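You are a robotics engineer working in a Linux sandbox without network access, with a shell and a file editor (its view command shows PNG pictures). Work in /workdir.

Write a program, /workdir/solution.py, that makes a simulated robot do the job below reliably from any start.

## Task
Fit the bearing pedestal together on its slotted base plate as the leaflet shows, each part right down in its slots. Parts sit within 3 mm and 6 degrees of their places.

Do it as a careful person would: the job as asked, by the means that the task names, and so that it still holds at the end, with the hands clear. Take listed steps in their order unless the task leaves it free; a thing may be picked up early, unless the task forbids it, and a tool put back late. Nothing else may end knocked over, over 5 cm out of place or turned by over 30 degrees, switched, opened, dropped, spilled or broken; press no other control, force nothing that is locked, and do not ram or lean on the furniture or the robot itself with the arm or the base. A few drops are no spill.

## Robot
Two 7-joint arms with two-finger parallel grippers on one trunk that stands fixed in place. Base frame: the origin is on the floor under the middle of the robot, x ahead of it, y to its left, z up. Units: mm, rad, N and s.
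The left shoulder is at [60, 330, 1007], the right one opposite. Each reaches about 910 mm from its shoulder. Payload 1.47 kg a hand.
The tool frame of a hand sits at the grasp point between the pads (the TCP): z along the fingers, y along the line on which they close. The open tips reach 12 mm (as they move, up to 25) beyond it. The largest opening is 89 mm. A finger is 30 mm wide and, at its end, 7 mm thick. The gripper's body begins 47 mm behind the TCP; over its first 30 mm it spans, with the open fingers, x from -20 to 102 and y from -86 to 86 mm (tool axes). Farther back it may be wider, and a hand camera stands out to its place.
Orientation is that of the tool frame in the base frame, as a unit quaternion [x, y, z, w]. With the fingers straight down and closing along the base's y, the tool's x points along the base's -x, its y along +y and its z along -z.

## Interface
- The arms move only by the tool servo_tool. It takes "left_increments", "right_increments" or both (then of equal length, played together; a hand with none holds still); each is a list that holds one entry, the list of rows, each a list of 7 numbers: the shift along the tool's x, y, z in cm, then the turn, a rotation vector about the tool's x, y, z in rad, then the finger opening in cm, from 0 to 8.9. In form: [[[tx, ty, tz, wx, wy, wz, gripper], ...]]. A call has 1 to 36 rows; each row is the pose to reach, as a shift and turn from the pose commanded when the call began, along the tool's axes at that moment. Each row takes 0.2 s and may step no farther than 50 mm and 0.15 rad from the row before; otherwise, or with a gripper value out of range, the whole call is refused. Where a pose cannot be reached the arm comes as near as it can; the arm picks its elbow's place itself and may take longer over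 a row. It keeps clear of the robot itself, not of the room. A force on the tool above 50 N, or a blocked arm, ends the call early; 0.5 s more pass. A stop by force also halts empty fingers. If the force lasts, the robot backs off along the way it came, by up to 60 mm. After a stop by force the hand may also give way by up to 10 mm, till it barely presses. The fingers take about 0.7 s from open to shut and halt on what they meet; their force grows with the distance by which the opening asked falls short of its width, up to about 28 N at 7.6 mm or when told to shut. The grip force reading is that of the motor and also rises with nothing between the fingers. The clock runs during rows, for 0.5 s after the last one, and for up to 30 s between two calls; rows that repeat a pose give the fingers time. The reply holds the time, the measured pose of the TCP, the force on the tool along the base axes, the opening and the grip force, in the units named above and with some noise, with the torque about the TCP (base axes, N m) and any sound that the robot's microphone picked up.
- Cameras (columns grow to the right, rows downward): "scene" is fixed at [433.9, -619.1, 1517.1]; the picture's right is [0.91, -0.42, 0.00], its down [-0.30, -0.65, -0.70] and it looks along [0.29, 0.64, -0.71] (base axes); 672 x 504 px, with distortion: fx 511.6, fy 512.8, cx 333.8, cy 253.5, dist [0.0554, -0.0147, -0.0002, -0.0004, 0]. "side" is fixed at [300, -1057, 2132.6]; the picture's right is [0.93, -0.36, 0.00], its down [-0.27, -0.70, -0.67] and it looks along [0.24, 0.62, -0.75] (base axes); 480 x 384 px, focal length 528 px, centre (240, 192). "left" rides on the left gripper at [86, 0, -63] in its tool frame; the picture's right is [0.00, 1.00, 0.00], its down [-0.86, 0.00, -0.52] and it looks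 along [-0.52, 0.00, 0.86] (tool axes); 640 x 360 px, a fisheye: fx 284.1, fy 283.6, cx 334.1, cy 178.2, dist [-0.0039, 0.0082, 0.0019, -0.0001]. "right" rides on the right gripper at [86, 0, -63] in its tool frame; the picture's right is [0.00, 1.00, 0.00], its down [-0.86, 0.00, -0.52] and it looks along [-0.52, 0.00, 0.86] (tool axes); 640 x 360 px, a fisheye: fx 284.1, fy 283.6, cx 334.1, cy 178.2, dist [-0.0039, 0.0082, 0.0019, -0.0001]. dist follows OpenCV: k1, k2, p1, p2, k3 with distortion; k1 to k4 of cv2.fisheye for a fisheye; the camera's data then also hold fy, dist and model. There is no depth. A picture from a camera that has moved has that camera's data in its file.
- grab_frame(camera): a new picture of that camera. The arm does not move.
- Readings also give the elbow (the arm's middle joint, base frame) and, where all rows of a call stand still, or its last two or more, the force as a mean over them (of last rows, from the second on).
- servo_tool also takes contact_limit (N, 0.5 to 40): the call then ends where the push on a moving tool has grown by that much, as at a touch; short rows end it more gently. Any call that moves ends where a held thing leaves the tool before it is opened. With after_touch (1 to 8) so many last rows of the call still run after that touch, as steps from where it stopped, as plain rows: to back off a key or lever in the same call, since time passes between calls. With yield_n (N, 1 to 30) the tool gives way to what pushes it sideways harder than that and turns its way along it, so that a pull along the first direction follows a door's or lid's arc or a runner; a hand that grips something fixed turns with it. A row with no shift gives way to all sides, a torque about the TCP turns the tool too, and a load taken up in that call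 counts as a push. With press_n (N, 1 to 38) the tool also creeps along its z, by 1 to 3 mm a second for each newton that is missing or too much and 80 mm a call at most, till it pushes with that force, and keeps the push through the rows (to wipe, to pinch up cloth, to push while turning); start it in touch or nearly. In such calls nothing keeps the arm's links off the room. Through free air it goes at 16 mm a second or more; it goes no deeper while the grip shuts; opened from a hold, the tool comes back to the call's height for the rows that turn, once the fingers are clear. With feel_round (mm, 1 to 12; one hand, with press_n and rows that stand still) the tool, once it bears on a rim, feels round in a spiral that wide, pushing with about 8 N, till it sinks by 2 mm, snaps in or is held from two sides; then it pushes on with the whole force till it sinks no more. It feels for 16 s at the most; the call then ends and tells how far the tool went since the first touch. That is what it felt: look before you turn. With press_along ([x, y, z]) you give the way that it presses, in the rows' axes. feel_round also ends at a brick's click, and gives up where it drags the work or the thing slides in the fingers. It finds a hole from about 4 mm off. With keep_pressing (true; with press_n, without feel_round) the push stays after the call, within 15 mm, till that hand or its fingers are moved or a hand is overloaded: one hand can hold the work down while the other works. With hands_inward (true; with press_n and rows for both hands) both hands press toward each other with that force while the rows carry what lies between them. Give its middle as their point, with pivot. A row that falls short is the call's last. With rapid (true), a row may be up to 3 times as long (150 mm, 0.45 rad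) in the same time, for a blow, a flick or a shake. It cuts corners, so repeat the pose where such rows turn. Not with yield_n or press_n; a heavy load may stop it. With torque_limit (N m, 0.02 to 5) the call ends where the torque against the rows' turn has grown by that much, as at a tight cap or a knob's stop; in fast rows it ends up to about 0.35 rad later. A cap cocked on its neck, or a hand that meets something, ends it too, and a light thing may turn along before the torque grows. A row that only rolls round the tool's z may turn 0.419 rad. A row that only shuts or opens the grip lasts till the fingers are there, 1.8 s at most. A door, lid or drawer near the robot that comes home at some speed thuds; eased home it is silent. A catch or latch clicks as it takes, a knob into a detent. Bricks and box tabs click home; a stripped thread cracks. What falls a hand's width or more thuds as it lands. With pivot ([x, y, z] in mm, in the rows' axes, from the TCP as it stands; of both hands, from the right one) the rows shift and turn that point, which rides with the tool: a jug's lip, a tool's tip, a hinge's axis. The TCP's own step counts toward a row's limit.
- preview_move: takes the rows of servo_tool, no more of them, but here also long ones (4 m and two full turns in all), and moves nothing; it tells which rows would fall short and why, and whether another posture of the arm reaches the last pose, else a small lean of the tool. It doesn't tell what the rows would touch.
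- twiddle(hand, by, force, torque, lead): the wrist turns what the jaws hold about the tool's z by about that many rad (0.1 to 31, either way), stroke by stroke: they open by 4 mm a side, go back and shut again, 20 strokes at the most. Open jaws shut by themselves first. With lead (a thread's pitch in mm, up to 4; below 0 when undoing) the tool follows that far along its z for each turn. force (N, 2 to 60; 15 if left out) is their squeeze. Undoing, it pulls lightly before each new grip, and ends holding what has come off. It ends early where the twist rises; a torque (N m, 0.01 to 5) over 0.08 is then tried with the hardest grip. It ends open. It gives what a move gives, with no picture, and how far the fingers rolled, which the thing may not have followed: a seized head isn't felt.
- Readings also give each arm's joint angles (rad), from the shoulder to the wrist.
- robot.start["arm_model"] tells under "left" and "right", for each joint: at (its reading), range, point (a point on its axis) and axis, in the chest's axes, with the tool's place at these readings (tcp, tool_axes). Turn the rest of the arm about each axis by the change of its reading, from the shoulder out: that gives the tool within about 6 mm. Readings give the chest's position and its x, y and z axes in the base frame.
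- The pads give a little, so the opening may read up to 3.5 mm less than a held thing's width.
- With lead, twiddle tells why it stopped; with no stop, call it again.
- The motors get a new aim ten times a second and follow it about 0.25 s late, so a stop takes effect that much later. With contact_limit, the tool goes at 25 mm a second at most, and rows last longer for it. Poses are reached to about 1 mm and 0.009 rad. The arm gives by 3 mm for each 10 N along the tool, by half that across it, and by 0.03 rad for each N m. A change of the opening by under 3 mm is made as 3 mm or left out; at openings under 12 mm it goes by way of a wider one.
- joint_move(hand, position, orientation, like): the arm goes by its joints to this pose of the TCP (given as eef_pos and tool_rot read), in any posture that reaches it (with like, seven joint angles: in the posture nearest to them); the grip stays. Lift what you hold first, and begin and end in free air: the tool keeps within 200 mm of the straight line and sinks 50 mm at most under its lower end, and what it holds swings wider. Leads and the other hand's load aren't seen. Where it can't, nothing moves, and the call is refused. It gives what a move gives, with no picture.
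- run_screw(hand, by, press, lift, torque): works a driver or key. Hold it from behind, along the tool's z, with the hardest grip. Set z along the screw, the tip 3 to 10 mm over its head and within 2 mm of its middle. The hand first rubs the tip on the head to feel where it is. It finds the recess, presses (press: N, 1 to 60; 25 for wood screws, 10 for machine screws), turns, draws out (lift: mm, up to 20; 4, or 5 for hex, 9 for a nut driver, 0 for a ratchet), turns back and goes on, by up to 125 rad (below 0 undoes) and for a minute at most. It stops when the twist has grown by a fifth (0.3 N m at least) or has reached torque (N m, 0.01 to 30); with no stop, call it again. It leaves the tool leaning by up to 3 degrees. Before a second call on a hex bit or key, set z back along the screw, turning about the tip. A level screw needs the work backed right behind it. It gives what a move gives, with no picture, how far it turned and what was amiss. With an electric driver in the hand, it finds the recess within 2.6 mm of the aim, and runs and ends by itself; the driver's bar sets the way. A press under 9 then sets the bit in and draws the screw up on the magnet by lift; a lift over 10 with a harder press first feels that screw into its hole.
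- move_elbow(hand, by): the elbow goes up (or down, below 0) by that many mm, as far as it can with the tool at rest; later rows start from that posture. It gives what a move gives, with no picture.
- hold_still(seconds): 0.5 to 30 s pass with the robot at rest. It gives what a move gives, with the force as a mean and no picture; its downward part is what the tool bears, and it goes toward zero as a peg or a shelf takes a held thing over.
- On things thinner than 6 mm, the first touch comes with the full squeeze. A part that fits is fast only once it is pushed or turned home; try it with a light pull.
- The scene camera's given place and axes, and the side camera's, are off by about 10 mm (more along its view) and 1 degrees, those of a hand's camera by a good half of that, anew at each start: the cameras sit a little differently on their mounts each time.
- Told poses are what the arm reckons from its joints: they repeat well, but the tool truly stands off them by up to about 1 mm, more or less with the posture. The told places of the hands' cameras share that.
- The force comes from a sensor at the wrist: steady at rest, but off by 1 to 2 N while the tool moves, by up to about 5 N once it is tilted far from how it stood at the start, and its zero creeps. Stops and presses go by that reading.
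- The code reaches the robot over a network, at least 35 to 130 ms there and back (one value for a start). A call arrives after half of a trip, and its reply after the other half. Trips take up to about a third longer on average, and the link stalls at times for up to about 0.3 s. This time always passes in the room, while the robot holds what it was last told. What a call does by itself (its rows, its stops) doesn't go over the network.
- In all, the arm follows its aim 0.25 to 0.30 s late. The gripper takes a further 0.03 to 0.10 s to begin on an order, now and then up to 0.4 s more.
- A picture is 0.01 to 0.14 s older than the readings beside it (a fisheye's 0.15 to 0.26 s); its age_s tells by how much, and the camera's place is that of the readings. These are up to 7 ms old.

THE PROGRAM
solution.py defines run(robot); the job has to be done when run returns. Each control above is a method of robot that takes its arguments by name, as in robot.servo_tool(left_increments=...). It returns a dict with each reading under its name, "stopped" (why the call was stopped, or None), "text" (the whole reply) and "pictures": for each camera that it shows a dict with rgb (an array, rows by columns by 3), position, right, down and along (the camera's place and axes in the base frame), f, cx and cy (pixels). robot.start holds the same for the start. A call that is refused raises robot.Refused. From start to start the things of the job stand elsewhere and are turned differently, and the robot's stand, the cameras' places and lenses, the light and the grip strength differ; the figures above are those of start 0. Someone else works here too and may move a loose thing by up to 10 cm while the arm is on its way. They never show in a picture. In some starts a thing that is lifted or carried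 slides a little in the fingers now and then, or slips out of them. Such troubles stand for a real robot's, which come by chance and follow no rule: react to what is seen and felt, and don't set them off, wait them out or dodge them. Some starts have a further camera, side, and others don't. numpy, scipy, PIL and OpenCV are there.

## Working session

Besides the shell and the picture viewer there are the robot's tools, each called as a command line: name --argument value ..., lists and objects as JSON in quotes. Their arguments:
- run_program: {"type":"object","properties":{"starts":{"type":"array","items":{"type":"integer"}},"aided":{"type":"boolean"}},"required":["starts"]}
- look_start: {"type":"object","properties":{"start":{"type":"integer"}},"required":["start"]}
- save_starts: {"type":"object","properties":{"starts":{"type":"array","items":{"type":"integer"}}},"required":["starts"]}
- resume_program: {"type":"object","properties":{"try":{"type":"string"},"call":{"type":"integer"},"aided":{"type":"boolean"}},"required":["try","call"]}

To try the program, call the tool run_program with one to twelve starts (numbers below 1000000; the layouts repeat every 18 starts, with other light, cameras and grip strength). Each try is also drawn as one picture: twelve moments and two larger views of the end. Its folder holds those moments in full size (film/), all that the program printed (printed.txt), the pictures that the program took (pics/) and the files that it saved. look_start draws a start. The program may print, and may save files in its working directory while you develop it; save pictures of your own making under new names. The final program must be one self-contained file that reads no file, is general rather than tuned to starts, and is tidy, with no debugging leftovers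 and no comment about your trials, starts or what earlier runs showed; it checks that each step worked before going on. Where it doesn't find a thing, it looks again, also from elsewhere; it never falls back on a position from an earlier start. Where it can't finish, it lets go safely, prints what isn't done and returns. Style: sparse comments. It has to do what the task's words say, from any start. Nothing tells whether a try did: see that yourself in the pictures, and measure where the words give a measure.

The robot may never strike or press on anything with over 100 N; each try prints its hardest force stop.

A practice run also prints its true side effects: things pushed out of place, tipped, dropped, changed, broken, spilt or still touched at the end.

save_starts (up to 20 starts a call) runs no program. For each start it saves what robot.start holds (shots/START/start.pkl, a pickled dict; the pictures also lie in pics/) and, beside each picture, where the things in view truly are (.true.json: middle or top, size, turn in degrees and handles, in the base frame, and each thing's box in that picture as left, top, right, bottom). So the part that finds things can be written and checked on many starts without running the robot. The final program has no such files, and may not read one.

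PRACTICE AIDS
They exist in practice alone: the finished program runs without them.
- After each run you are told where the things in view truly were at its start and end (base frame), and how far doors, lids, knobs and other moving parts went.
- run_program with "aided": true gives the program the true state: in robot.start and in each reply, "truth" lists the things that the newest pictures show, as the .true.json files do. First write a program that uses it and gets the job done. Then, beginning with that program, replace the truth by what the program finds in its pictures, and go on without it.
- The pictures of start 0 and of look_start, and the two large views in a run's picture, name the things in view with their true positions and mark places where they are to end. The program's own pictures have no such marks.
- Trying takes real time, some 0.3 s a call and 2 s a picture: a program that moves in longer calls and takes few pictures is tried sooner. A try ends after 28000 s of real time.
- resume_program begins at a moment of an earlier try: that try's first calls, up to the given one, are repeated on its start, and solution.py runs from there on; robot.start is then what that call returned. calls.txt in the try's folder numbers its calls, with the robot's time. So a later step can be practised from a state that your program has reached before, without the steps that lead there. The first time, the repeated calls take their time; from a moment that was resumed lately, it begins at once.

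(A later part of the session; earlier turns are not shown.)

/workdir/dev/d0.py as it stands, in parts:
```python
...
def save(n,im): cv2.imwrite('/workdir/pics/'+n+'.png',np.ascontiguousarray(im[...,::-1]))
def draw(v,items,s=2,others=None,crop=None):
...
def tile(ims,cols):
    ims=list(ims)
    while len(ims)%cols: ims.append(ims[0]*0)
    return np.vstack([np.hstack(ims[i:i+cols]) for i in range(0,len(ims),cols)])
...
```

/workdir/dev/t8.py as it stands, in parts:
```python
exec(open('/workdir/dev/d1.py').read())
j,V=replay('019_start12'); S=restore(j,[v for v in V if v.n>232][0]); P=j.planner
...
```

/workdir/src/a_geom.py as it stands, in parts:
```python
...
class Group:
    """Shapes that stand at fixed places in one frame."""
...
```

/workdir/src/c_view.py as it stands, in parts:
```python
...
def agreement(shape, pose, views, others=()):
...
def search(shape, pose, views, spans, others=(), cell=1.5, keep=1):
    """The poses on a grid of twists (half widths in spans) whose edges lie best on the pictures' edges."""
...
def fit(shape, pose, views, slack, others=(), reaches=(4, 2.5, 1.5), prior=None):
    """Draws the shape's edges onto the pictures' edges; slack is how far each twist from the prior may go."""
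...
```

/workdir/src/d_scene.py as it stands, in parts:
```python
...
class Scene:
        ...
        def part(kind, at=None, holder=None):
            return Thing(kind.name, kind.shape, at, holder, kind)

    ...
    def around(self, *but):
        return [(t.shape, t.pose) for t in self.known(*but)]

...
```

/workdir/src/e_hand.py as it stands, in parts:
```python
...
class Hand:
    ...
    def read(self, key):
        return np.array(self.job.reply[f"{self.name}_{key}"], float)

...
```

```bash
cd /workdir; grep -v "^      " runs/023_start0/log.txt | cut -c1-230 | sed -n 1,200p
```

```text
[33] calibrate -> left 4 [-0.01 -5.79 11.23 -0.28  0.21  0.53]
[67] calibrate -> right 4 [ 0.51  2.08 -1.87 -0.3   0.08 -0.22]
[67] seek leaflet 16
[67] candidates ->  | 0.92 118 [963. -86. 873.]
[67] seek -> [ 900.8 -104.   740.1] yaw 16.3 up [ 0. -0.] None
[67] seek base plate 16
[67] candidates ->  | 0.70 1867 [665.  42. 745.]
[67] seek -> [665.2  42.4 749. ] yaw 167.2 up [-0.  -0.1] None
[67] seek large board 16
[67] candidates ->  | 0.72 2315 [745. 286. 749.]  | 0.40 2262 [747. 285. 751.]  | 0.35 2455 [761. 285. 748.]
[67] seek -> [744.7 285.6 757.5] yaw -90.1 up [-0.1 -0.1] None
[67] seek small board 16
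[67] candidates ->  | 0.82 2397 [ 664. -264.  749.]
[67] seek -> [ 664.3 -264.   757.9] yaw -115.5 up [-0.2 -0.1] None
[67] seek top plate 16
[67] candidates ->  | 0.77 972 [594. 126. 758.]  | 0.77 972 [594. 126. 758.]  | 0.77 972 [594. 126. 758.]
[67] seek -> [594.4 125.8 761.8] yaw 62.8 up [2.9 1.4] None
[67] seek plate rest 16
[67] candidates ->  | 0.72 787 [583. 255. 750.]
[67] seek -> [583.3 255.4 757.6] yaw 93.9 up [ 0.1 -0. ] None
[67] seek boss 16
[67] candidates ->  | 0.83 182 [696.  53. 761.]  | 0.65 159 [865. 203. 753.]  | 0.56 25 [765. 351. 770.]  | 0.41 17 [820. 359. 771.]
[67] seek -> [695.9  53.4 756. ] yaw 0.0 up [-0.  0.] None
[67] seek boss 16
[67] candidates ->  | 0.65 159 [865. 203. 753.]  | 0.56 25 [765. 351. 770.]  | 0.41 17 [820. 359. 771.]  | 0.38 24 [825. 347. 771.]
[67] seek -> [865.  202.5 747.6] yaw -0.0 up [ 0.  -0.1] None
[67] review -> 
[67] park boss
[67] take_hold left boss [695.9  53.4 756. ] yaw 0.0 up [-0.  0.] grasp [ 0.   0.  28.4] [ 0.  0. -1.] 26 0.00 goal [560. -80. 747.] yaw -60.0 up [0. 0.]
[68]     split [ 516.1 -247.7  974.6] yaw -90.2 up [ 7.1 -6.6] 143.15 891.08 746.93
[75]     locate boss 0.86 65 [-0.12 -0.55  0.32 -0.11 -0.03 -0.  ]
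[78] take_hold -> True 25.80 [-0.23  0.09  0.19  0.03 -0.07 -0.1 ] [0.1 0.  0.3]
[85]     held 0.92 49 [ 0.02  0.27 -0.11 -0.03  0.02 -0.  ] 0.92 49 [ 0.02  0.27 -0.11 -0.03  0.02 -0.  ]
[88]     parked [ 0.43 -0.38  1.42]
[90] park top plate
[90] take_hold left top plate [594.4 125.8 761.8] yaw 62.8 up [2.9 1.4] grasp [ 0.  0. 14.] [ 0.  0. -1.] 58 0.00 goal [620. 520. 748.] yaw 180.0 up [0. 0.]
[96]     locate top plate 0.83 338 [-0.11 -0.24 -0.28  0.32 -0.1  -0.  ]
[99] take_hold -> True 58.10 [ 0.11  0.24  0.28 -0.01 -0.29 -0.08] [ 0.  -0.2  0.2]
[106]     held 0.80 276 [-0.2   0.22 -0.59 -0.09  0.15 -0.04] 0.79 276 [-0.19  0.22 -0.64 -0.1   0.17 -0.04]
[109]     parked [0.13 0.68 1.41]
[111] drag large board [-45.  40.   0.] [744.7 285.6 757.5] yaw -90.1 up [-0.1 -0.1]
[111] take_hold left web [752.7 285.5 757.5] yaw -90.1 up [-0.1 -0.1] grasp [ 0.    0.   35.89] [ 0.  0. -1.] 5 0.00 goal [707.7 325.5 757.5] yaw -90.1 up [-0.1 -0.1]
[117]     locate large board 0.43 820 [ 0.01 -2.29 -0.18  0.13  0.13 -0.11]
[117] TROUBLE the large board is not where it was
[146] review -> 
[146] drag large board [-45.  40.   0.] [744.4 284.9 758.9] yaw -90.1 up [-0.1 -0. ]
[146] take_hold left web [752.4 284.9 758.9] yaw -90.1 up [-0.1 -0. ] grasp [ 0.    0.   35.89] [ 0.  0. -1.] 5 0.00 goal [707.4 324.9 758.9] yaw -90.1 up [-0.1 -0. ]
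[152]     locate large board 0.79 703 [-0.09  0.25  0.74  0.19 -0.12 -0.06]
[155] take_hold -> True 4.90 [-0.08  0.09  0.14  0.18  0.14  0.01] [-0.2  0.   0.6]
[158]     dragged [ 1.3 -3.5  4.5] [-0.03 -0.06 -0.05] [ 2.39 -3.58  3.84]
[165]     locate large board 0.69 715 [ 0.32  0.23  0.86  0.56 -0.14 -0.19]
[165] drag -> [700.3 324.7 760.5] yaw -90.5 up [0.1 0.6]
[194] review -> 
[194] take_hold left web [708.  324.3 759.9] yaw -90.4 up [-0.   0.5] grasp [ 0.    0.   53.89] [ 0.  0. -1.] 5 0.00 goal [660.5  23.5 748.8] yaw -12.8 up [-0.1  0.1]
[199]     locate large board 0.72 687 [-0.45  0.31  1.33  0.28 -0.06 -0.02]
[202] take_hold -> True 4.90 [-0.42  0.06  0.21  0.22 -0.06  0.06] [-0.8  0.2  0.9]
[204] seat left web [ 0. 19.  0.] yaw 180.0 up [0. 0.]
[208]     held 0.66 86 [ 0.07  0.41  0.18  0.12 -0.35  0.08] 0.21 98 [-10.62  -0.     4.6   -0.07   6.81   0.04]
[208]     locate base plate 0.83 412 [-0.25  0.06  0.24 -0.02  0.04 -0.08]
[212]     held 0.76 87 [-0.26  0.08  0.38 -0.05 -0.44  0.01] 0.85 88 [-1.14  0.02  1.23  0.14 -1.96  0.13]
[212]     locate base plate 0.84 326 [ 0.04 -0.04  0.27 -0.01  0.   -0.01]
[214]     touch [-0.39 -0.17  1.88] [ 0.3 -0.3 -2.3]
[216]     pressed True [-0.08 -0.19  1.59] [ 0.6 -0.1 -1.6]
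[220]     locate base plate 0.82 558 [ 0.11 -0.08 -0.11 -0.12 -0.01 -0.08]
[220] drag base plate [-85.  15.   0.] [664.8  42.1 749.2] yaw 167.0 up [ 0.1 -0.3]
[220] take_hold left web [660.6  23.5 749.1] yaw -13.0 up [-0.1  0.3] grasp [ 0.    0.   35.89] [ 0.  0. -1.] 5 0.00 goal [575.6  38.5 749.1] yaw -13.0 up [-0.1  0.3]
[224]     locate base plate 0.81 533 [-0.25  0.16  0.11 -0.08 -0.03  0.02]
[227] take_hold -> True 4.90 [0.42 0.1  0.21 0.03 0.29 0.13] [-0.2  1.9  1.1]
[230]     dragged [7.3 0.1 1.6] [ 0.01 -0.22 -0.14] [ 5.22 -0.01  3.71]
[237]     locate base plate 0.80 509 [-2.01  0.25 -0.1  -0.13 -0.04 -0.19]
[237] drag -> [582.9  56.5 749.2] yaw 166.5 up [ 0.  -0.1]
[237] take_hold left web [760.5 324.3 762.4] yaw -90.5 up [0.  3.9] grasp [ 0.    0.   53.89] [ 0.  0. -1.] 5 0.00 goal [587.3  74.9 749.3] yaw 166.5 up [ 0.  -0.1]
[242]     locate large board 0.58 553 [-0.09  1.67 -0.57 -0.09  0.15  0.11]
[245] take_hold -> True 4.90 [-0.06  1.15  0.11 -0.14  0.05 -0.08] [-2.8  0.1  0.9]
[247] seat left web [ -0. -19.   0.] yaw 0.0 up [ 0. -0.]
[251]     held 0.73 84 [-0.2   0.39  0.37 -0.   -0.43  0.07] 0.77 93 [-0.28  0.38 -1.44  0.13 -3.38  0.14]
[251]     locate base plate 0.74 618 [ 0.28 -0.05 -0.25 -0.01 -0.02  0.01]
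[255]     held 0.86 86 [-0.22  0.01  0.32  0.04 -0.4   0.01] 0.79 91 [ 0.27 -0.04 -1.46  0.08 -3.36  0.11]
[255]     locate base plate 0.85 369 [-0.29  0.25  0.09  0.01  0.06 -0.02]
[257]     touch [ 0.25 -0.07  7.21] [-0.7  0.  -4. ]
[258]     felt [ 0.84 -0.4   0.51] None
[260]     pressed True [ 0.62 -0.76  0.51] [-0.6  0.4 -2. ]
[264]     locate base plate 0.83 646 [ 1.87 -0.82 -0.02 -0.05 -0.12 -2.83]
[264] drag large board [ 44.6  -40.02  -0.  ] [702.  324.8 760.6] yaw -90.4 up [-0.1  0.7]
[264] take_hold left lug [650.1 355.2 760.1] yaw -0.4 up [0.7 0.1] grasp [ 0.    0.   35.89] [ 0.  0. -1.] 5 0.00 goal [694.7 315.1 760.1] yaw -0.4 up [0.7 0.1]
[270]     locate large board 0.84 327 [ 0.27  0.59 -1.09 -0.07  0.05 -0.32]
[273] take_hold -> True 4.90 [ 0.32 -0.07  0.13 -0.05 -0.06 -0.02] [-0.2  0.9  0.4]
[276]     dragged [-0.6  2.4  7.9] [0.08 0.05 0.02] [1.18 0.67 4.02]
[283]     locate large board 0.81 326 [-0.34  0.83 -0.4  -0.01  0.24  0.41]
[283] drag -> [748.6 285.2 759.2] yaw -90.3 up [-0.2 -0. ]
[283] take_hold right gusset [ 691.8 -299.2  757.8] yaw -25.5 up [-0.   0.3] grasp [ 2.    0.   37.89] [ 0.  0. -1.] 5 0.17 goal [569.5 102.6 749.2] yaw 73.6 up [0.2 0.1]
[290]     locate small board 0.89 744 [ 0.22 -0.8  -0.02  0.06 -0.1  -0.2 ]
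[293] take_hold -> True 4.90 [ 0.02  0.11 -0.31 -0.03  0.21 -0.21] [0.1 0.9 0.2]
[295] seat right gusset [ 24. -40.   0.] yaw -90.0 up [0. 0.]
[299]     held 0.96 26 [-0.07  0.28 -0.03 -0.16 -0.03  0.03] 0.93 30 [ 6.03  0.23 -7.45 -0.19 -5.23  0.02]
[299]     locate base plate 0.81 903 [-1.43  0.45 -0.75  0.04  0.17  0.  ]
[303]     held 0.92 26 [ 0.    0.04  0.03 -0.04 -0.01  0.01] 0.89 28 [ 4.78  0.01 -7.27 -0.02  0.04  0.  ]
[303]     locate base plate 0.82 482 [ 0.37 -0.04  0.45 -0.02  0.15  0.03]
[305]     touch [ 0.04 -0.04  4.78] [-0.2  0.2 -0.1]
[306]     felt [-1.47  0.28 -1.13] stopped in row 2 (right hand): it sank and bears again, or is held from two sides; the commanded pose is now the measured one
[308]     pressed True [-1.16  0.27 -1.23] [-0.3  0.6  0.2]
[312]     locate base plate 0.81 791 [ 0.08  0.85 -0.15 -0.01 -0.05  0.37]
[312] take_hold right gusset [ 618.7 -264.5  757.8] yaw 154.3 up [-0.  -0.2] grasp [ 2.    0.   37.89] [ 0.  0. -1.] 5 0.17 goal [547.7  24.2 748.4] yaw -106.0 up [-0.2  0.1]
[318]     locate small board 0.88 729 [ 0.27  0.52  0.31  0.13 -0.06  0.08]
[321] take_hold -> True 4.90 [ 0.3   0.5   0.12  0.08  0.07 -0.06] [0.1 0.8 0.5]
[323] seat right gusset [24. 40.  0.] yaw 90.0 up [-0. -0.]
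[327]     held 0.76 54 [-0.21  0.27 -0.01 -0.01 -0.16  0.03] 0.76 33 [  1.34   0.29 -12.16  -0.01 -20.65   0.03]
[327]     locate base plate 0.79 977 [-0.27  0.1  -0.38 -0.06  0.02 -0.  ]
[330]     held 0.00 0 [0. 0. 0. 0. 0. 0.] 0.67 18 [  1.43   0.05 -10.55   0.01 -18.13   0.01]
[330]     locate base plate 0.81 705 [-0.03 -0.01  0.23  0.05 -0.02  0.05]
[330] TROUBLE a gusset can't be lined up with its place
[346] review -> 
[346] examine right
[355]     held 0.22 130 [-0.07 -0.03 -0.13  0.02  0.18 -0.  ] 0.75 151 [ 1.89 -0.1  10.32 -0.   18.86 -0.01]
[357] seat right gusset [24. 40.  0.] yaw 90.0 up [-0. -0.]
[361]     held 0.67 54 [-0.14  0.07 -0.03  0.04 -0.01  0.01] 0.79 39 [  2.92   0.03 -12.09  -0.02 -20.58   0.  ]
[361]     locate base plate 0.78 967 [-2.21  0.31 -0.25 -0.04  0.1  -0.08]
[361] TROUBLE a gusset can't be lined up with its place
[376] review -> 
[376] examine right
[385]     held 0.26 133 [-0.57  0.09 -0.21  0.03 -0.14  0.01] 0.70 151 [ 1.41 -0.04 12.27 -0.07 20.29  0.  ]
[387] seat right gusset [24. 40.  0.] yaw 90.0 up [-0. -0.]
[391]     held 0.72 54 [-0.1   0.11 -0.09  0.1   0.21  0.02] 0.76 34 [  1.37   0.11 -10.63  -0.02 -18.19   0.01]
[391]     locate base plate 0.79 970 [-2.11  0.32 -0.56 -0.04  0.12 -0.08]
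[395]     held 0.00 0 [0. 0. 0. 0. 0. 0.] 0.79 14 [ 3.04  0.03 -5.92  0.01 -7.9   0.  ]
[395]     locate base plate 0.81 698 [-0.2   0.04  0.15 -0.06  0.06  0.07]
[398]     held 0.79 14 [-0.02 -0.08 -0.01 -0.03  0.01 -0.01] 0.43 28 [ 4.44  0.01  5.96  0.   14.87 -0.  ]
[398]     locate base plate 0.82 774 [-0.02 -0.07  0.38  0.01  0.03 -0.05]
[400]     touch [ 2.3  -0.24 11.22] [-1.9 -1.8  1.5]
[401]     felt [2.26 0.09 7.43] stopped in row 2 (right hand): it sank and bears again, or is held from two sides; the commanded pose is now the measured one
[402]     touch [ 2.29 -0.01  7.43] [-0.4  0.7  1. ]
[403]     felt [ 2.03 -0.11  5.07] None
[404]     touch [ 2.1  -0.28  5.19] [0.6 2.5 0.7]
[405]     felt [2.42 0.46 5.29] stopped in row 2 (right hand): it sank and bears again, or is held from two sides; the commanded pose is now the measured one
[407]     pressed True [2.33 0.43 5.29] [-0.2  0.8  1.4]
[411]     held 0.69 16 [ 0.1   0.01  0.16 -0.   -0.12  0.  ] 0.67 12 [ -8.94   0.03  -1.46   0.01 -17.89   0.  ]
[411]     locate base plate 0.81 776 [-0.37  0.61 -0.32  0.06 -0.02  0.41]
[413]     touch [ 1.59 -0.33  9.73] [-0.9 -0.2  0.1]
[414]     felt [2.25 0.36 4.68] None
[415]     touch [2.19 0.54 4.69] [-0.7  0.5  0.3]
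[416]     felt [3.15 0.33 4.5 ] None
[418]     pressed True [3.   0.19 4.61] [-0.7  0.6  0.9]
[419] TROUBLE a gusset does not go into its place
[434] review -> 
[434] examine right
[443]     held 0.38 151 [ 0.16  0.02  0.22  0.03  0.45 -0.  ] 0.66 149 [-0.24 -0.03  4.1  -0.01  0.72 -0.  ]
[445] seat right gusset [-24.  40.   0.] yaw 90.0 up [ 0. -0.]
[449]     held 0.86 56 [-0.11  0.08 -0.03  0.08  0.08  0.01] 0.86 57 [ 2.93  0.02 -4.45 -0.09 -2.79 -0.  ]
[449]     locate base plate 0.75 1077 [-1.75  0.18 -0.89 -0.    0.11 -0.06]
[453]     held 1.00 14 [ 0.    0.02 -0.01  0.02  0.01  0.  ] 0.67 21 [ 1.46  0.03 -6.01  0.01 -8.07  0.  ]
[453]     locate base plate 0.79 828 [-0.15  0.08  0.39  0.03  0.08 -0.03]
[455]     touch [-0.08  0.19  6.01] [-0.6  0.5  0.5]
[456]     felt [ 0.38 -0.26  0.28] stopped in row 2 (right hand): it sank and bears again, or is held from two sides; the commanded pose is now the measured one
[458]     pressed True [ 0.33 -0.06  0.28] [-0.4  0.4  0.6]
[462]     locate base plate 0.80 1039 [ 0.    0.11 -0.14  0.07 -0.03  0.05]
[462] take_hold right gusset [ 663.9 -352.8  758.6] yaw -25.5 up [-0.  0.] grasp [ 2.    0.   37.89] [ 0.  0. -1.] 5 0.17 goal [548.5  21.1 748.2] yaw -104.9 up [-0.   0.1]
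[468]     locate small board 0.91 637 [-0.18  1.73 -0.79  0.13  0.08 -0.08]
[471] take_hold -> True 4.90 [ 0.31 -0.02 -0.27 -0.16  0.05  0.22] [0.  0.6 0.5]
[473] seat right gusset [24. 40.  0.] yaw 90.0 up [ 0. -0.]
[477]     held 0.61 28 [-0.19  0.2  -0.14 -0.14 -0.07  0.03] 0.00 0 [-10.5    0.   -10.5    0.   -20.98  -0.  ]
[477]     locate base plate 0.80 969 [ 0.44 -0.19  0.14 -0.03 -0.05 -0.04]
[480]     held 1.00 28 [-0.03  0.04  0.03 -0.06 -0.07  0.01] 1.00 28 [ 1.52  0.03 -1.41 -0.05 -2.56  0.01]
[480]     locate base plate 0.81 548 [0.15 0.3  0.02 0.   0.01 0.02]
[482]     touch [-0.57 -0.18 -0.53] [0.2 0.9 0.8]
[484]     pressed True [-0.51 -0.23 -0.63] [0.  0.5 0.8]
[488]     locate base plate 0.79 867 [ 0.23 -0.09 -0.08 -0.   -0.03 -0.02]
[488] take_hold right gusset [ 593.2 -318.8  757.6] yaw 154.4 up [-0.1 -0.1] grasp [ 2.    0.   37.89] [ 0.  0. -1.] 5 0.17 goal [614.7  86.2 748.3] yaw 75.0 up [ 0. -0.]
[494]     locate small board 0.90 553 [ 0.13 -0.05  0.26  0.05  0.04  0.15]
[497] take_hold -> True 4.90 [ 0.07  0.5   0.03  0.08 -0.06 -0.07] [0.1 0.7 0.6]
[499] seat right gusset [-24. -40.   0.] yaw -90.0 up [-0.  0.]
[503]     held 0.94 54 [-0.22  0.28  0.05 -0.03 -0.32  0.03] 1.00 52 [-1.33  0.27  0.24  0.06 -0.1   0.03]
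[503]     locate base plate 0.77 1071 [-0.11 -0.35 -0.04 -0.02 -0.    0.03]
[507]     held 0.00 0 [0. 0. 0. 0. 0. 0.] 0.92 12 [-0.03 -0.05 -3.02 -0.02 -5.18 -0.01]
[507]     locate base plate 0.80 750 [ 0.33 -0.08 -0.04  0.03 -0.02 -0.01]
[510]     held 0.83 12 [ 0.03 -0.02  0.03 -0.01 -0.03 -0.  ] 1.00 12 [-1.58 -0.02 -3.1  -0.01 -8.27 -0.  ]
[510]     locate base plate 0.81 847 [-0.2   0.14 -0.08  0.01  0.02  0.02]
[510] TROUBLE a gusset can't be lined up with its place
[525] review -> 
[525] examine right
[534]     held 0.28 123 [-0.12 -0.02 -0.07  0.02  0.37 -0.  ] 0.77 151 [ 2.6   0.05  4.96 -0.14 14.25  0.01]
[536] seat right gusset [-24. -40.   0.] yaw -90.0 up [-0.  0.]
[540]     held 0.96 54 [-0.18 -0.04  0.03  0.06 -0.25 -0.  ] 1.00 52 [-1.47 -0.03  1.43  0.1   0.29 -0.  ]
[540]     locate base plate 0.79 1060 [-1.36 -0.04 -0.8  -0.05  0.12 -0.04]
[544]     held 0.83 12 [-0.03 -0.01 -0.02 -0.01  0.02 -0.  ] 1.00 12 [-1.49 -0.   -2.96 -0.01 -7.94 -0.  ]
[544]     locate base plate 0.78 743 [ 0.26 -0.23 -0.08  0.12  0.    0.02]
[544] TROUBLE a gusset can't be lined up with its place
[559] review -> 
[559] examine right
[568]     held 0.33 135 [-0.09  0.05  0.23  0.   -0.34  0.01] 0.64 152 [1.61 0.03 3.11 0.06 7.86 0.01]
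[570] seat right gusset [-24. -40.   0.] yaw -90.0 up [-0.  0.]
[574]     held 0.96 52 [-0.17  0.01 -0.09  0.11 -0.04  0.  ] 0.86 56 [ 2.86 -0.07 -3.1  -0.07 -2.57 -0.01]
[574]     locate base plate 0.75 1072 [-1.26 -0.01 -1.11 -0.11  0.11 -0.  ]
[578]     held 0.00 0 [0. 0. 0. 0. 0. 0.] 0.00 0 [ 1.5   0.    0.   -0.    2.63 -0.  ]
[578]     locate base plate 0.78 746 [0.36 0.06 0.43 0.18 0.05 0.03]
[580]     touch [-0.03 -0.36  0.46] [0.7 1.  0.5]
[582]     pressed True [ 0.24 -0.59  0.46] [0.2 0.6 0.4]
[586]     locate base plate 0.82 1000 [-0.23  0.03 -0.06 -0.16  0.03 -0.03]
[586] take_hold right rib [ 701.6 -180.5  758.3] yaw -25.4 up [0. 0.] grasp [ 0.    0.   59.89] [ 0.  0. -1.] 5 0.00 goal [513.4  72.1 748.1] yaw 75.1 up [ 0.1 -0. ]
[591]     locate small board 0.94 478 [-0.16  1.06 -0.73  0.14 -0.01 -0.06]
[594] take_hold -> True 4.90 [ 0.19  0.14 -0.09 -0.1   0.18  0.22] [0.9 1.4 0. ]
```

```bash
cd /workdir; grep -v "^      " runs/023_start0/log.txt | cut -c1-200 | sed -n '200,$p' | grep -v "locate base\|take_hold ->" ; echo; grep -h "TROUBLE\|!!" runs/023_start{1,2}/log.txt | cut -c1-200
```

```text
[596] seat right rib [70. -0.  0.] yaw -90.0 up [-0.  0.]
[600]     held 0.88 76 [-0.31  0.37 -0.31 -0.1   0.27  0.09] 0.89 75 [ 0.16  0.36 -1.19 -0.11 -0.08  0.09]
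[604]     held 0.92 77 [ 0.   -0.01 -0.03  0.08 -0.03 -0.02] 0.92 77 [ 0.   -0.01 -0.03  0.08 -0.03 -0.02]
[606]     touch [-0.12 -0.02  0.25] [ 0.2  1.2 -1.9]
[608]     pressed True [ 0.12 -0.   -0.35] [ 0.3  1.  -2.3]
[612] take_hold right rib [ 680.4 -227.8  757.6] yaw -25.5 up [0.2 0. ] grasp [ 0.    0.   59.89] [ 0.  0. -1.] 5 0.00 goal [649.4  35.2 748.9] yaw -104.9 up [-0.   0.2]
[617]     locate small board 0.97 292 [-0.49  0.6   0.26 -0.01  0.04  0.01]
[622] seat right rib [-70.   0.  -0.] yaw 90.0 up [ 0. -0.]
[626]     held 0.92 78 [-0.18  0.26 -0.36 -0.27 -0.02  0.1 ] 0.87 77 [-3.11  0.22  2.74 -0.29  2.89  0.1 ]
[630]     held 0.90 78 [ 0.03 -0.   -0.1  -0.06 -0.08  0.01] 0.90 78 [ 0.03 -0.   -0.1  -0.06 -0.08  0.01]
[632]     touch [-0.08  0.53  5.67] [-0.1  1.  -2.3]
[633]     felt [ 0.72  0.3  -0.42] None
[635]     pressed True [ 0.66  0.3  -0.52] [ 0.9  1.4 -1.7]
[639] take_hold left lug [696.2 315.5 759.1] yaw -0.1 up [-0.   0.3] grasp [ 0.    0.   45.89] [ 0.  0. -1.] 5 0.00 goal [469.6  84.  747.6] yaw -105.2 up [-0.2  0.2]
[640]     split [ 509.9 -255.9  972.4] yaw -43.3 up [0.6 0.1] 137.35 890.06 768.99
[647]     locate large board 0.85 330 [ 0.22  0.48  0.35 -0.   -0.06 -0.22]
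[652] seat left lug [116.  -0.   0.] yaw 90.0 up [-0.  0.]
[656]     held 0.98 49 [-0.17  0.23  0.06 -0.19 -0.17  0.03] 0.94 47 [  2.93   0.35   5.98  -0.11 -11.06   0.03]
[660]     held 0.98 49 [-0.05  0.01  0.11 -0.04 -0.02  0.  ] 0.98 49 [-0.05  0.01  0.11 -0.04 -0.02  0.  ]
[662]     touch [-0.36  0.15 -0.02] [-0.4  0.3  0.5]
[664]     pressed True [-0.24  0.08 -0.02] [-0.7  0.6  1.4]
[668] take_hold left lug [697.1 365.5 759.7] yaw -0.3 up [-0.   0.3] grasp [ 0.    0.   45.89] [ 0.  0. -1.] 5 0.00 goal [692.3  23.5 749. ] yaw -105.3 up [-0.1 -0.1]
[674]     locate large board 0.89 219 [-0.27 -0.24 -0.13 -0.02 -0.16  0.06]
[679] seat left lug [-116.    0.    0.] yaw 90.0 up [ 0. -0.]
[683]     held 0.86 49 [-0.42  0.28 -0.33 -0.12 -0.28  0.04] 0.88 49 [ 0.06  0.25 -1.46 -0.12  0.04  0.03]
[687]     held 0.94 49 [-0.06 -0.01  0.12 -0.05 -0.03  0.  ] 0.96 51 [ 4.63 -0.14 -1.32 -0.17 -6.57 -0.02]
[689]     touch [-0.02  0.63  0.52] [-0.1  0.3  1.1]
[691]     pressed True [-0.05  0.46  0.42] [-0.4  0.6  1.4]
[695] take_hold left top plate [620.  520.3 749.9] yaw 179.8 up [-0.   0.3] grasp [ 0.  0. 14.] [ 0.  0. -1.] 58 0.00 goal [579.7  54.  817.2] yaw 164.7 up [ 0.1 -0.3]
[701]     locate top plate 0.83 347 [ 0.43 -0.   -1.57 -1.27 -0.19  0.01]
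[706] seat left top plate [ 0.  0. 68.] yaw -0.0 up [ 0. -0.]
[710]     held 0.67 275 [ 0.39  0.19 -0.76 -0.1  -0.08 -0.01] 0.75 276 [ 1.31  0.16 -0.87 -0.21 -0.19 -0.01]
[714]     held 0.70 276 [ 0.65  0.02 -0.16 -0.14  0.14  0.06] 0.76 275 [ 1.22  0.06 -0.3  -0.18  0.07  0.09]
[716]     touch [-0.08  0.15  6.04] [-0.1  0.3 -4.2]
[717]     felt [ 0.25 -0.1  -0.07] stopped in row 2 (left hand): it sank and bears again, or is held from two sides; the commanded pose is now the measured one
[719]     pressed True [ 0.03 -0.16 -0.07] [-1.5  0.9  1.5]
[723] take_hold left boss [559.  -79.9 748.4] yaw -60.0 up [-0.4 -0.2] grasp [ 0.   0.  28.4] [ 0.  0. -1.] 26 0.00 goal [625.7  41.8 816.8] yaw -75.2 up [-0.1 -0. ]
[729]     locate boss 0.98 65 [ 0.91  0.49  0.13  0.03 -0.05 -0.  ]
[734] seat left boss [-47.   0.  68.] yaw 120.0 up [-0. -0.]
[738]     held 0.74 50 [ 0.02  0.22 -0.09 -0.06  0.08  0.  ] 0.74 50 [ 0.02  0.22 -0.09 -0.06  0.08  0.  ]
[741]     held 0.80 50 [ 0.04  0.03 -0.04 -0.01  0.03  0.  ] 0.80 50 [ 0.04  0.03 -0.04 -0.01  0.03  0.  ]
[743]     touch [0.59 0.62 6.77] [ 0.1  0.3 -0.1]
[744]     felt [-0.27 -0.71  0.87] stopped in row 2 (left hand): it sank and bears again, or is held from two sides; the commanded pose is now the measured one
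[746]     pressed True [-0.04 -0.25  0.67] [0.  0.4 1.5]
[750] take_hold left boss [861.2 202.3 749.6] yaw 0.0 up [-0.2 -0. ] grasp [-6.48  1.74 32.63] [ 0.48 -0.13 -0.87] 26 1.57 goal [534.7  66.7 817.3] yaw -135.2 up [-0.  -0.1]
[756]     locate boss 0.81 69 [ 2.4  -0.43 -0.28 -0.02 -0.04  0.  ]
[761] seat left boss [47. -0. 68.] yaw 60.0 up [ 0. -0.]
[765]     held 0.77 48 [-0.25  0.16  0.07 -0.05 -0.16 -0.  ] 0.70 47 [ 1.36  0.06 -1.45 -0.02 -0.32  0.  ]
[769]     held 0.83 48 [-0.14  0.07  0.18 -0.01 -0.07  0.  ] 0.83 48 [-0.14  0.07  0.18 -0.01 -0.07  0.  ]
[771]     touch [ 0.17 -0.04  1.4 ] [0.1 0.1 1.1]
[773]     pressed True [ 0.03 -0.04  1.3 ] [0.1 0.3 1.2]
[793]     inspect top plate [0.7  0.36 0.34]
[793]     inspect boss [0.71 0.34 0.19]
[793]     inspect boss [0.87 0.29 0.24]
[793]     inspect web [0.61 0.39 0.33]
[793]     inspect web [0.63 0.42 0.31]
[793]     inspect lug [0.68 0.52 0.35]
[793]     inspect lug [0.7  0.49 0.44]
[793]     inspect rib [0.73 0.46 0.29]
[793]     inspect rib [0.8  0.5  0.45]
[793]     inspect gusset [0.77 0.55 0.33]
[793]     inspect gusset [0.7  0.47 0.41]
[793]     inspect gusset [0.67 0.36 0.06]
[793]     inspect gusset [0.63 0.4  0.05]
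[794] real 2464.07 cpu 81.56 MB 357

[100]   !! servo_tool stopped in row 5 (left hand): the held thing left the tool; the commanded pose is now the measured one []
[100] TROUBLE a top plate slipped out of the fingers
[304] TROUBLE a gusset does not go into its place
[306]   !! joint_move stopped (right hand): the held thing left the tool; the commanded pose is now the measured one ['heard: thud']
[306] TROUBLE a gusset slipped out of the fingers
[363] TROUBLE joint_move was refused: it found no way there; nothing moved
[399]   !! joint_move stopped (left hand): the held thing left the tool; the commanded pose is now the measured one ['heard: thud']
[399] TROUBLE a gusset slipped out of the fingers
[697] TROUBLE the boss is not where it was
[101]   !! joint_move stopped (left hand): the held thing left the tool; the commanded pose is now the measured one ['heard: thud']
[101] TROUBLE a top plate slipped out of the fingers
[193] TROUBLE a web does not go into its place
[349] TROUBLE a gusset does not go into its place
[494] TROUBLE a rib does not go into its place
[647] TROUBLE a lug does not go into its place
[701] TROUBLE a lug does not go into its place
[753] TROUBLE a lug does not go into its place
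[804] TROUBLE a lug does not go into its place
[859] TROUBLE a lug does not go into its place
[960]   !! joint_move stopped (left hand): the held thing left the tool; the commanded pose is now the measured one []
[960] TROUBLE a top plate slipped out of the fingers
[1002]   !! servo_tool stopped in row 4 (left hand): the held thing left the tool; the commanded pose is now the measured one []
[1003] TROUBLE a top plate slipped out of the fingers
```

```bash
cd /workdir; grep -v "^      " runs/023_start9/log.txt | cut -c1-200 | grep -v "locate base\|take_hold ->\|seek\|candid" | tail -50; cat runs/023_start9/printed.txt | head -20
```

```text
[280]     pressed True [ 0.   -0.37 -0.22] [ 0.1 -0.8  0.4]
[284] take_hold right gusset [ 749.1 -219.6  757.5] yaw 2.0 up [-0.1  0.1] grasp [ 2.    0.   37.89] [ 0.  0. -1.] 5 0.17 goal [558.9  13.2 747.7] yaw -80.4 up [-0.  -0.1]
[290]     locate small board 0.86 668 [-0.56  0.09 -0.07  0.05  0.01 -0.15]
[295] seat right gusset [-24. -40.   0.] yaw -90.0 up [ 0. -0.]
[299]     held 0.89 28 [ 0.07  0.18  0.08 -0.17 -0.03  0.01] 0.89 28 [ 0.07  0.18  0.08 -0.17 -0.03  0.01]
[302]     held 1.00 26 [-0.11  0.03 -0.02 -0.05 -0.09  0.  ] 1.00 28 [ 1.64  0.01 -1.33 -0.06 -2.53 -0.01]
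[304]     touch [-0.51  0.14 -0.68] [-0.6  0.5  0.4]
[306]     pressed True [-0.51  0.14 -0.68] [-0.2 -0.1  0.4]
[310] take_hold right gusset [ 747.  -159.1  757.5] yaw 1.8 up [-0.1  0.1] grasp [ 2.53  0.   40.13] [ 0.17 -0.   -0.98] 5 1.02 goal [593.1 100.2 747.8] yaw 99.7 up [0.1 0.1]
[316]     locate small board 0.87 546 [ 0.4  -0.09  0.24 -0.02  0.06 -0.01]
[321] seat right gusset [24. 40.  0.] yaw 90.0 up [0. 0.]
[325]     held 1.00 19 [-0.09  0.04 -0.04 -0.05 -0.1   0.  ] 0.81 32 [ 10.48   0.11 -12.    -0.11  -4.88   0.01]
[328]     held 0.74 19 [ 0.12 -0.04  0.08  0.03  0.06 -0.  ] 0.88 25 [ 10.68  -0.08  -5.87   0.04 -14.52  -0.  ]
[328] TROUBLE a gusset can't be lined up with its place
[344] review -> 
[344] examine right
[353]     held 0.32 116 [ 0.03  0.17  0.08 -0.15  0.01  0.01] 0.75 108 [-8.01  0.16  7.29 -0.11 14.34  0.03]
[355] seat right gusset [24. 40. -0.] yaw 90.0 up [-0.  0.]
[356] TROUBLE joint_move was refused: it found no way there; nothing moved
[370] review -> 
[370] examine right
[379]     held 0.75 110 [-0.07 -0.03  0.6   0.05  0.29 -0.  ] 0.71 110 [-0.07 -0.01  0.81  0.05  0.31 -0.01]
[381] seat right gusset [24. 40.  0.] yaw 90.0 up [-0.  0.]
[382] TROUBLE joint_move was refused: it found no way there; nothing moved
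[396] review -> 
[396] examine right
[405]     held 0.72 110 [ 0.1  -0.01 -0.23 -0.01  0.28  0.  ] 0.72 110 [ 0.1  -0.01 -0.23 -0.01  0.28  0.  ]
[407] seat right gusset [24. 40.  0.] yaw 90.0 up [-0.  0.]
[408] TROUBLE joint_move was refused: it found no way there; nothing moved
[422] review -> 
[422] examine right
[431]     held 0.72 110 [-0.27  0.06  0.09 -0.05  0.03  0.01] 0.72 110 [-0.27  0.06  0.09 -0.05  0.03  0.01]
[433] seat right gusset [24. 40. -0.] yaw 90.0 up [-0.  0.]
[434] TROUBLE joint_move was refused: it found no way there; nothing moved
[448] review -> 
[448] examine right
[457]     held 0.71 110 [ 0.23 -0.05 -0.01  0.02  0.01  0.  ] 0.71 110 [ 0.23 -0.05 -0.01  0.02  0.01  0.  ]
[459] seat right gusset [24. 40.  0.] yaw 90.0 up [0. 0.]
[460] TROUBLE joint_move was refused: it found no way there; nothing moved
[474] review -> 
[474] examine right
[483]     held 0.75 110 [-0.23  0.03  0.16 -0.02  0.13  0.01] 0.75 110 [-0.23  0.03  0.16 -0.02  0.13  0.01]
[485] seat right gusset [24. 40.  0.] yaw 90.0 up [0. 0.]
[486] TROUBLE joint_move was refused: it found no way there; nothing moved
[500] review -> 
[500] examine right
[509]     held 0.68 110 [-0.07  0.03  0.51 -0.   -0.06  0.01] 0.68 110 [-0.07  0.03  0.51 -0.   -0.06  0.01]
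[511] seat right gusset [24. 40.  0.] yaw 90.0 up [-0.  0.]
[512] TROUBLE joint_move was refused: it found no way there; nothing moved
[522] real 1629.63 cpu 120.62 MB 630
a gusset can't be lined up with its place; looking again
joint_move was refused: it found no way there; nothing moved; looking again
joint_move was refused: it found no way there; nothing moved; looking again
joint_move was refused: it found no way there; nothing moved; looking again
joint_move was refused: it found no way there; nothing moved; looking again
joint_move was refused: it found no way there; nothing moved; looking again
joint_move was refused: it found no way there; nothing moved; looking again
Not finished: joint_move was refused: it found no way there; nothing moved. Still to fit: gusset, rib, lug, top plate, boss.
```

```bash
cd /workdir; grep -v "^      " runs/023_start2/log.txt | cut -c1-180 | grep -v "locate base\|take_hold ->\|seek\|candid\|split" | awk -F'[][]' '$2>=170 && $2<=380 || $2>=620 && $2<=770'
```

```text
[172]     held 0.90 151 [-0.46  0.01  0.28  0.16 -0.6   0.05] 0.84 148 [-0.58  0.04  0.04  0.12 -1.19  0.06]
[174]     touch [ 0.15 -0.03 11.37] [ 0.3 -0.4 -2. ]
[175]     felt [1.73 1.42 2.59] stopped in row 2 (left hand): it sank and bears again, or is held from two sides; the commanded pose is now the measured one
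[176]     touch [1.61 1.4  2.58] [ 0.7  0.4 -2.1]
[178]     pressed True [1.11 1.25 2.58] [ 0.2  0.7 -2.1]
[182]     held 0.58 151 [-0.48 -0.01 -0.07  0.03  0.06 -0.02] 0.76 120 [ 1.3   0.06 -2.92 -0.34 -4.51  0.09]
[185]     held 0.73 78 [-0.27 -0.12  0.07  0.   -0.1   0.01] 0.71 153 [-1.39  0.01  7.5   0.04  4.46 -0.03]
[187]     touch [-2.76  0.   11.63] [ 0.6  0.  -3.5]
[188]     felt [1.77 0.6  3.75] stopped in row 2 (left hand): it sank and bears again, or is held from two sides; the commanded pose is now the measured one
[189]     touch [1.62 0.67 3.75] [ 0.2  0.1 -0.4]
[190]     felt [3.45 1.59 2.95] None
[192]     pressed True [3.53 1.75 2.95] [-0.6  2.9  0.6]
[193] TROUBLE a web does not go into its place
[209] review -> 
[209] examine left
[219]     held 0.69 476 [ 1.37 -0.4   2.92  0.39  0.17 -0.06] 0.81 526 [ 1.65 -0.46  3.54  0.38 -0.29  0.03]
[221] seat left web [  0. -19.   0.] yaw 0.0 up [ 0. -0.]
[227]     held 0.72 129 [ 0.5   0.29  0.31  0.14 -0.35  0.17] 0.64 84 [ 0.33  0.11 -1.43 -0.05  2.02  0.01]
[231]     held 0.81 80 [-0.36  0.11  0.3  -0.37 -0.72 -0.06] 0.70 154 [-1.68  0.24  9.15  0.21  6.13 -0.03]
[233]     touch [ 0.5   0.44 -0.34] [-0.4  0.4 -0.2]
[235]     pressed True [ 0.02  0.45 -0.32] [-0.7  0.6 -2.4]
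[239] drag base plate [-85.  45.   0.] [664.   18.1 748.3] yaw 157.7 up [ 0.1 -0.1]
[239] take_hold left web [671.2  35.6 748.3] yaw 157.7 up [ 0.1 -0.1] grasp [ 0.    0.   35.89] [ 0.  0. -1.] 5 0.00 goal [586.2  80.6 748.3] yaw 157.7 up [ 0.1 -0.1]
[249]     dragged [ 7.1 -4.5 -0.1] [-0.26 -0.37  0.18] [ 3.1  -3.59  3.75]
[256] drag -> [579.2  62.2 748.2] yaw 157.8 up [ 0.1 -0.2]
[256] take_hold left web [766.8 329.5 758.8] yaw -89.1 up [-0.2  0. ] grasp [ 0.    0.   53.89] [ 0.  0. -1.] 5 0.00 goal [572.   44.6 748.1] yaw 157.8 up [ 0.1 -0.2]
[261]     locate large board 0.82 554 [-0.77 -1.66 -0.58 -0.04 -0.06  0.08]
[266] seat left web [ 0. 19.  0.] yaw -0.0 up [-0. -0.]
[270]     held 0.65 153 [ 0.39  0.21 -0.03 -0.11  0.1   0.14] 0.63 150 [ 1.63  0.02 -6.   -0.35 -3.4   0.07]
[274]     held 0.62 154 [ 0.11 -0.01  0.41  0.15 -0.59  0.12] 0.57 151 [-0.17  0.04 -1.5   0.26 -3.28  0.18]
[276]     touch [ 0.36  0.17 -0.41] [ 0.2  0.3 -3.3]
[278]     pressed True [-0.11  0.24 -0.51] [ 0.6  0.  -3.4]
[282] take_hold right gusset [ 595.3 -258.3  758.2] yaw 9.4 up [0.3 0.1] grasp [ 2.    0.   37.89] [ 0.  0. -1.] 5 0.17 goal [572.1 108.3 748.3] yaw 67.8 up [0.3 0.1]
[289]     locate small board 0.86 825 [ 0.46 -0.07  0.4  -0.12 -0.03 -0.19]
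[294] seat right gusset [ 24. -40.   0.] yaw -90.0 up [ 0. -0.]
[298]     held 0.71 28 [ 0.16  0.17 -0.08 -0.06  0.06  0.02] 0.58 38 [ 10.7    0.08 -11.82  -0.08  -7.77  -0.  ]
[302]     held 0.89 28 [ 0.13  0.06 -0.04  0.06  0.03  0.01] 0.93 28 [-0.05  0.01 -0.18  0.05  2.59 -0.  ]
[304]     touch [-0.31 -0.31  5.1 ] [-0.2 -0.2 -1. ]
[305]     felt [-1.81 -0.28  0.13] stopped in row 2 (right hand): it sank and bears again, or is held from two sides; the commanded pose is now the measured one
[307]     pressed True [-1.85 -0.4   0.03] [-0.3 -0.2 -0.4]
[311] take_hold right gusset [ 516.3 -271.6  758.3] yaw -170.8 up [-0.2 -0.1] grasp [ 2.    0.   37.89] [ 0.  0. -1.] 5 0.17 goal [541.9  32.  748.2] yaw -112.0 up [-0.1  0.1]
[317]     locate small board 0.85 736 [ 0.57  0.26 -0.26 -0.04  0.02  0.07]
[322] seat right gusset [24. 40.  0.] yaw 90.0 up [ 0. -0.]
[326]     held 0.73 52 [-0.14  0.19 -0.1   0.04  0.08  0.02] 0.66 50 [  5.97   0.23 -12.01   0.08 -18.19   0.04]
[329]     held 0.00 0 [0. 0. 0. 0. 0. 0.] 0.65 17 [ 4.41  0.1  -3.13  0.02  0.09  0.01]
[332]     held 0.73 15 [-0.01  0.12 -0.01  0.04  0.01  0.01] 0.77 13 [-4.59 -0.02  1.39 -0.   -2.61 -0.  ]
[334]     touch [0.09 0.24 9.92] [-0.5  0.  -0.3]
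[335]     felt [-4.8  -0.1   2.94] stopped in row 2 (right hand): it sank and bears again, or is held from two sides; the commanded pose is now the measured one
[336]     touch [-5.02 -0.08  2.94] [-0.3  0.1 -0.5]
[338]     pressed True [-5.15 -0.03  2.94] [-0.4  0.  -0.4]
[342]     held 0.60 15 [ 0.02  0.04  0.04  0.01 -0.03  0.  ] 0.00 0 [-6.  -0.   3.  -0.  -2.7 -0. ]
[344]     touch [-0.17  0.58 10.23] [-0.6  0.  -0.5]
[345]     felt [-4.38  0.31  3.38] stopped in row 2 (right hand): it sank and bears again, or is held from two sides; the commanded pose is now the measured one
[346]     touch [-4.38  0.31  3.38] [-0.5  0.7 -0.4]
[348]     pressed True [-4.43  0.33  3.37] [-0.6  0.2 -0.4]
[349] TROUBLE a gusset does not go into its place
[365] review -> 
[365] examine right
[374]     held 0.34 150 [-0.26 -0.21 -0.13  0.12 -0.03 -0.03] 0.70 146 [-0.1  -0.28 11.74 -0.06 -8.02 -0.03]
[376] seat right gusset [24. 40.  0.] yaw 90.0 up [0. 0.]
[380]     held 0.68 68 [-0.13  0.02 -0.24  0.33  0.13  0.02] 0.59 54 [  4.47   0.03 -12.02   0.24 -19.37   0.05]
[622]     held 0.93 56 [-0.21  0.22 -0.13 -0.2  -0.16  0.03] 0.85 60 [ 4.25 -0.15 -7.59 -0.14 -0.16 -0.01]
[625]     held 0.82 56 [0.06 0.   0.03 0.01 0.04 0.01] 0.97 58 [ 1.53 -0.22 -4.43 -0.    2.24 -0.01]
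[628]     held 1.00 58 [-0.09  0.    0.03 -0.25 -0.04  0.  ] 0.90 51 [ 3.01 -0.12 -1.42 -0.21 -4.75 -0.01]
[630]     touch [-0.27  0.41 10.8 ] [0.3 0.2 0.6]
[631]     felt [3.41 0.26 4.84] stopped in row 2 (left hand): it sank and bears again, or is held from two sides; the commanded pose is now the measured one
[632]     touch [3.38 0.35 4.84] [0.6 0.1 0.4]
[633]     felt [3.06 0.22 4.52] None
[635]     pressed True [3.06 0.03 4.53] [0.4 0.4 0.6]
[639]     held 0.94 47 [-0.06 -0.04  0.01 -0.09 -0.03 -0.  ] 0.94 53 [ 4.61 -0.13  0.13 -0.13 -9.44 -0.02]
[641]     touch [-0.06 -0.37 11.07] [0.4 0.2 0.5]
[642]     felt [2.65 0.04 4.1 ] stopped in row 2 (left hand): it sank and bears again, or is held from two sides; the commanded pose is now the measured one
[643]     touch [2.61 0.13 4.1 ] [0.5 0.2 0.3]
[644]     felt [ 2.65 -0.44  3.86] stopped in row 2 (left hand): it sank and bears again, or is held from two sides; the commanded pose is now the measured one
[646]     pressed True [ 2.61 -0.35  3.86] [0.4 0.4 1. ]
[647] TROUBLE a lug does not go into its place
[663] review -> 
[663] examine left
[672]     held 0.27 187 [-0.47 -0.06 -0.16  0.18 -0.28 -0.02] 0.60 184 [-2.62  0.06  4.04  0.25  0.04  0.01]
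[674] seat left lug [116.   0.   0.] yaw 90.0 up [ 0. -0.]
[678]     held 0.87 47 [-0.11 -0.03 -0.05 -0.02 -0.07  0.  ] 0.76 55 [ 6.13 -0.25 -2.81 -0.15 -9.41 -0.03]
[682]     held 0.91 47 [-0.02 -0.   -0.01  0.03 -0.02  0.01] 0.92 59 [  9.    -0.02   3.07  -0.19 -19.06  -0.02]
[684]     touch [-0.17  0.69 10.87] [0.5 0.  0.2]
[685]     felt [ 2.07 -0.31  4.08] stopped in row 2 (left hand): it sank and bears again, or is held from two sides; the commanded pose is now the measured one
[686]     touch [ 2.03 -0.21  4.08] [0.7 0.3 0.3]
[687]     felt [ 3.52 -1.26  4.09] stopped in row 2 (left hand): it sank and bears again, or is held from two sides; the commanded pose is now the measured one
[689]     pressed True [ 3.61 -0.98  4.  ] [0.2 0.2 0.3]
[693]     held 0.93 45 [-0.07  0.01 -0.05 -0.02 -0.05  0.  ] 0.93 59 [  8.95  -0.03   3.07  -0.04 -19.1   -0.  ]
[695]     touch [ 0.14  0.15 11.12] [0.9 0.  0.4]
[696]     felt [ 2.32 -0.4   4.13] stopped in row 2 (left hand): it sank and bears again, or is held from two sides; the commanded pose is now the measured one
[697]     touch [ 2.31 -0.4   4.13] [ 0.7  0.3 -0.1]
[698]     felt [ 3.66 -0.93  4.15] stopped in row 2 (left hand): it sank and bears again, or is held from two sides; the commanded pose is now the measured one
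[700]     pressed True [ 3.65 -0.66  4.05] [ 0.3 -0.2  0.8]
[701] TROUBLE a lug does not go into its place
[716] review -> 
[716] examine left
[725]     held 0.24 175 [-0.25 -0.03  0.23  0.22 -0.19 -0.  ] 0.57 185 [-1.37  0.04  3.98  0.19 -1.88  0.02]
[727] seat left lug [116.   0.   0.] yaw -90.0 up [-0.  0.]
[731]     held 0.81 47 [0.13 0.01 0.06 0.14 0.07 0.  ] 0.81 53 [ 4.6  -0.12 -1.39  0.04 -7.09 -0.02]
[735]     held 0.76 58 [ 0.01 -0.04  0.03  0.05  0.01 -0.  ] 0.80 61 [  4.49  -0.04   4.48   0.16 -14.36   0.01]
[737]     touch [ 0.32 -0.19 10.29] [0.5 0.1 0. ]
[738]     felt [2.54 0.23 3.4 ] stopped in row 2 (left hand): it sank and bears again, or is held from two sides; the commanded pose is now the measured one
[739]     touch [2.5  0.19 3.4 ] [ 0.3 -0.3  0. ]
[741]     pressed True [2.54 0.09 3.4 ] [ 0.4 -0.1  0.4]
[745]     held 0.88 58 [-0.03 -0.04 -0.03  0.16 -0.03  0.  ] 0.90 60 [ 3.01 -0.04  1.48  0.17 -9.56  0.01]
[747]     touch [-0.18 -0.84 10.55] [0.2 0.  0.5]
[748]     felt [2.5  0.71 3.65] stopped in row 2 (left hand): it sank and bears again, or is held from two sides; the commanded pose is now the measured one
[749]     touch [2.46 0.64 3.65] [ 0.6 -0.2  0.1]
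[750]     felt [1.52 1.07 3.52] stopped in row 2 (left hand): it sank and bears again, or is held from two sides; the commanded pose is now the measured one
[752]     pressed True [1.56 0.98 3.52] [ 0.4 -0.1  0.6]
[753] TROUBLE a lug does not go into its place
[768] review -> 
[768] examine left
```

```bash
cd /workdir; cat > dev/t10.py <<'E'
exec(open('/workdir/dev/d1.py').read())
ims=[]
for run,ns in (('023_start2',(219,374,672,725)),('023_start0',(355,443))):
    j,V=replay(run)
    for n in ns:
        vs=[v for v in V if n-3<=v.n<=n][-2:]
        S=restore(j,vs[-1]); hand=next(h for h in j.hands if h.load); part=hand.load
        held=Group([(part.shape,part.at)]); slack=[1,0.5,1,0.01,0.02,0.005]
        slid=fit(held,search(held,hand.pose,vs,[12,0,12,0,.35,0],S.around(part))[0],vs,slack,S.around(part))
        print(n,[v.name for v in vs],slid.share,[agreement(held,slid.pose,[v]).share for v in vs],[agreement(held,slid.pose,[v]).count for v in vs])
        ims+=[draw(v,[(held,slid.pose)],3,crop=(480,360)) for v in vs]
save('ex1',tile(ims,4))
E
python dev/t10.py
```

```text
219 ['left', 'right'] 0.8098859315589354 [np.float64(0.8076923076923077), np.float64(0.8106060606060606)] [130, 396]
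374 ['right', 'left'] 0.6986301369863014 [np.float64(0.8421052631578947), np.float64(0.6067415730337079)] [57, 89]
672 ['left', 'right'] 0.5978260869565217 [np.float64(0.7090909090909091), np.float64(0.5503875968992248)] [55, 129]
725 ['left', 'right'] 0.5675675675675675 [np.float64(0.6785714285714286), np.float64(0.5193798449612403)] [56, 129]
355 ['right', 'left'] 0.7549668874172185 [np.float64(1.0), np.float64(0.6185567010309279)] [54, 97]
443 ['right', 'left'] 0.6577181208053692 [np.float64(0.75), np.float64(0.6021505376344086)] [56, 93]
```

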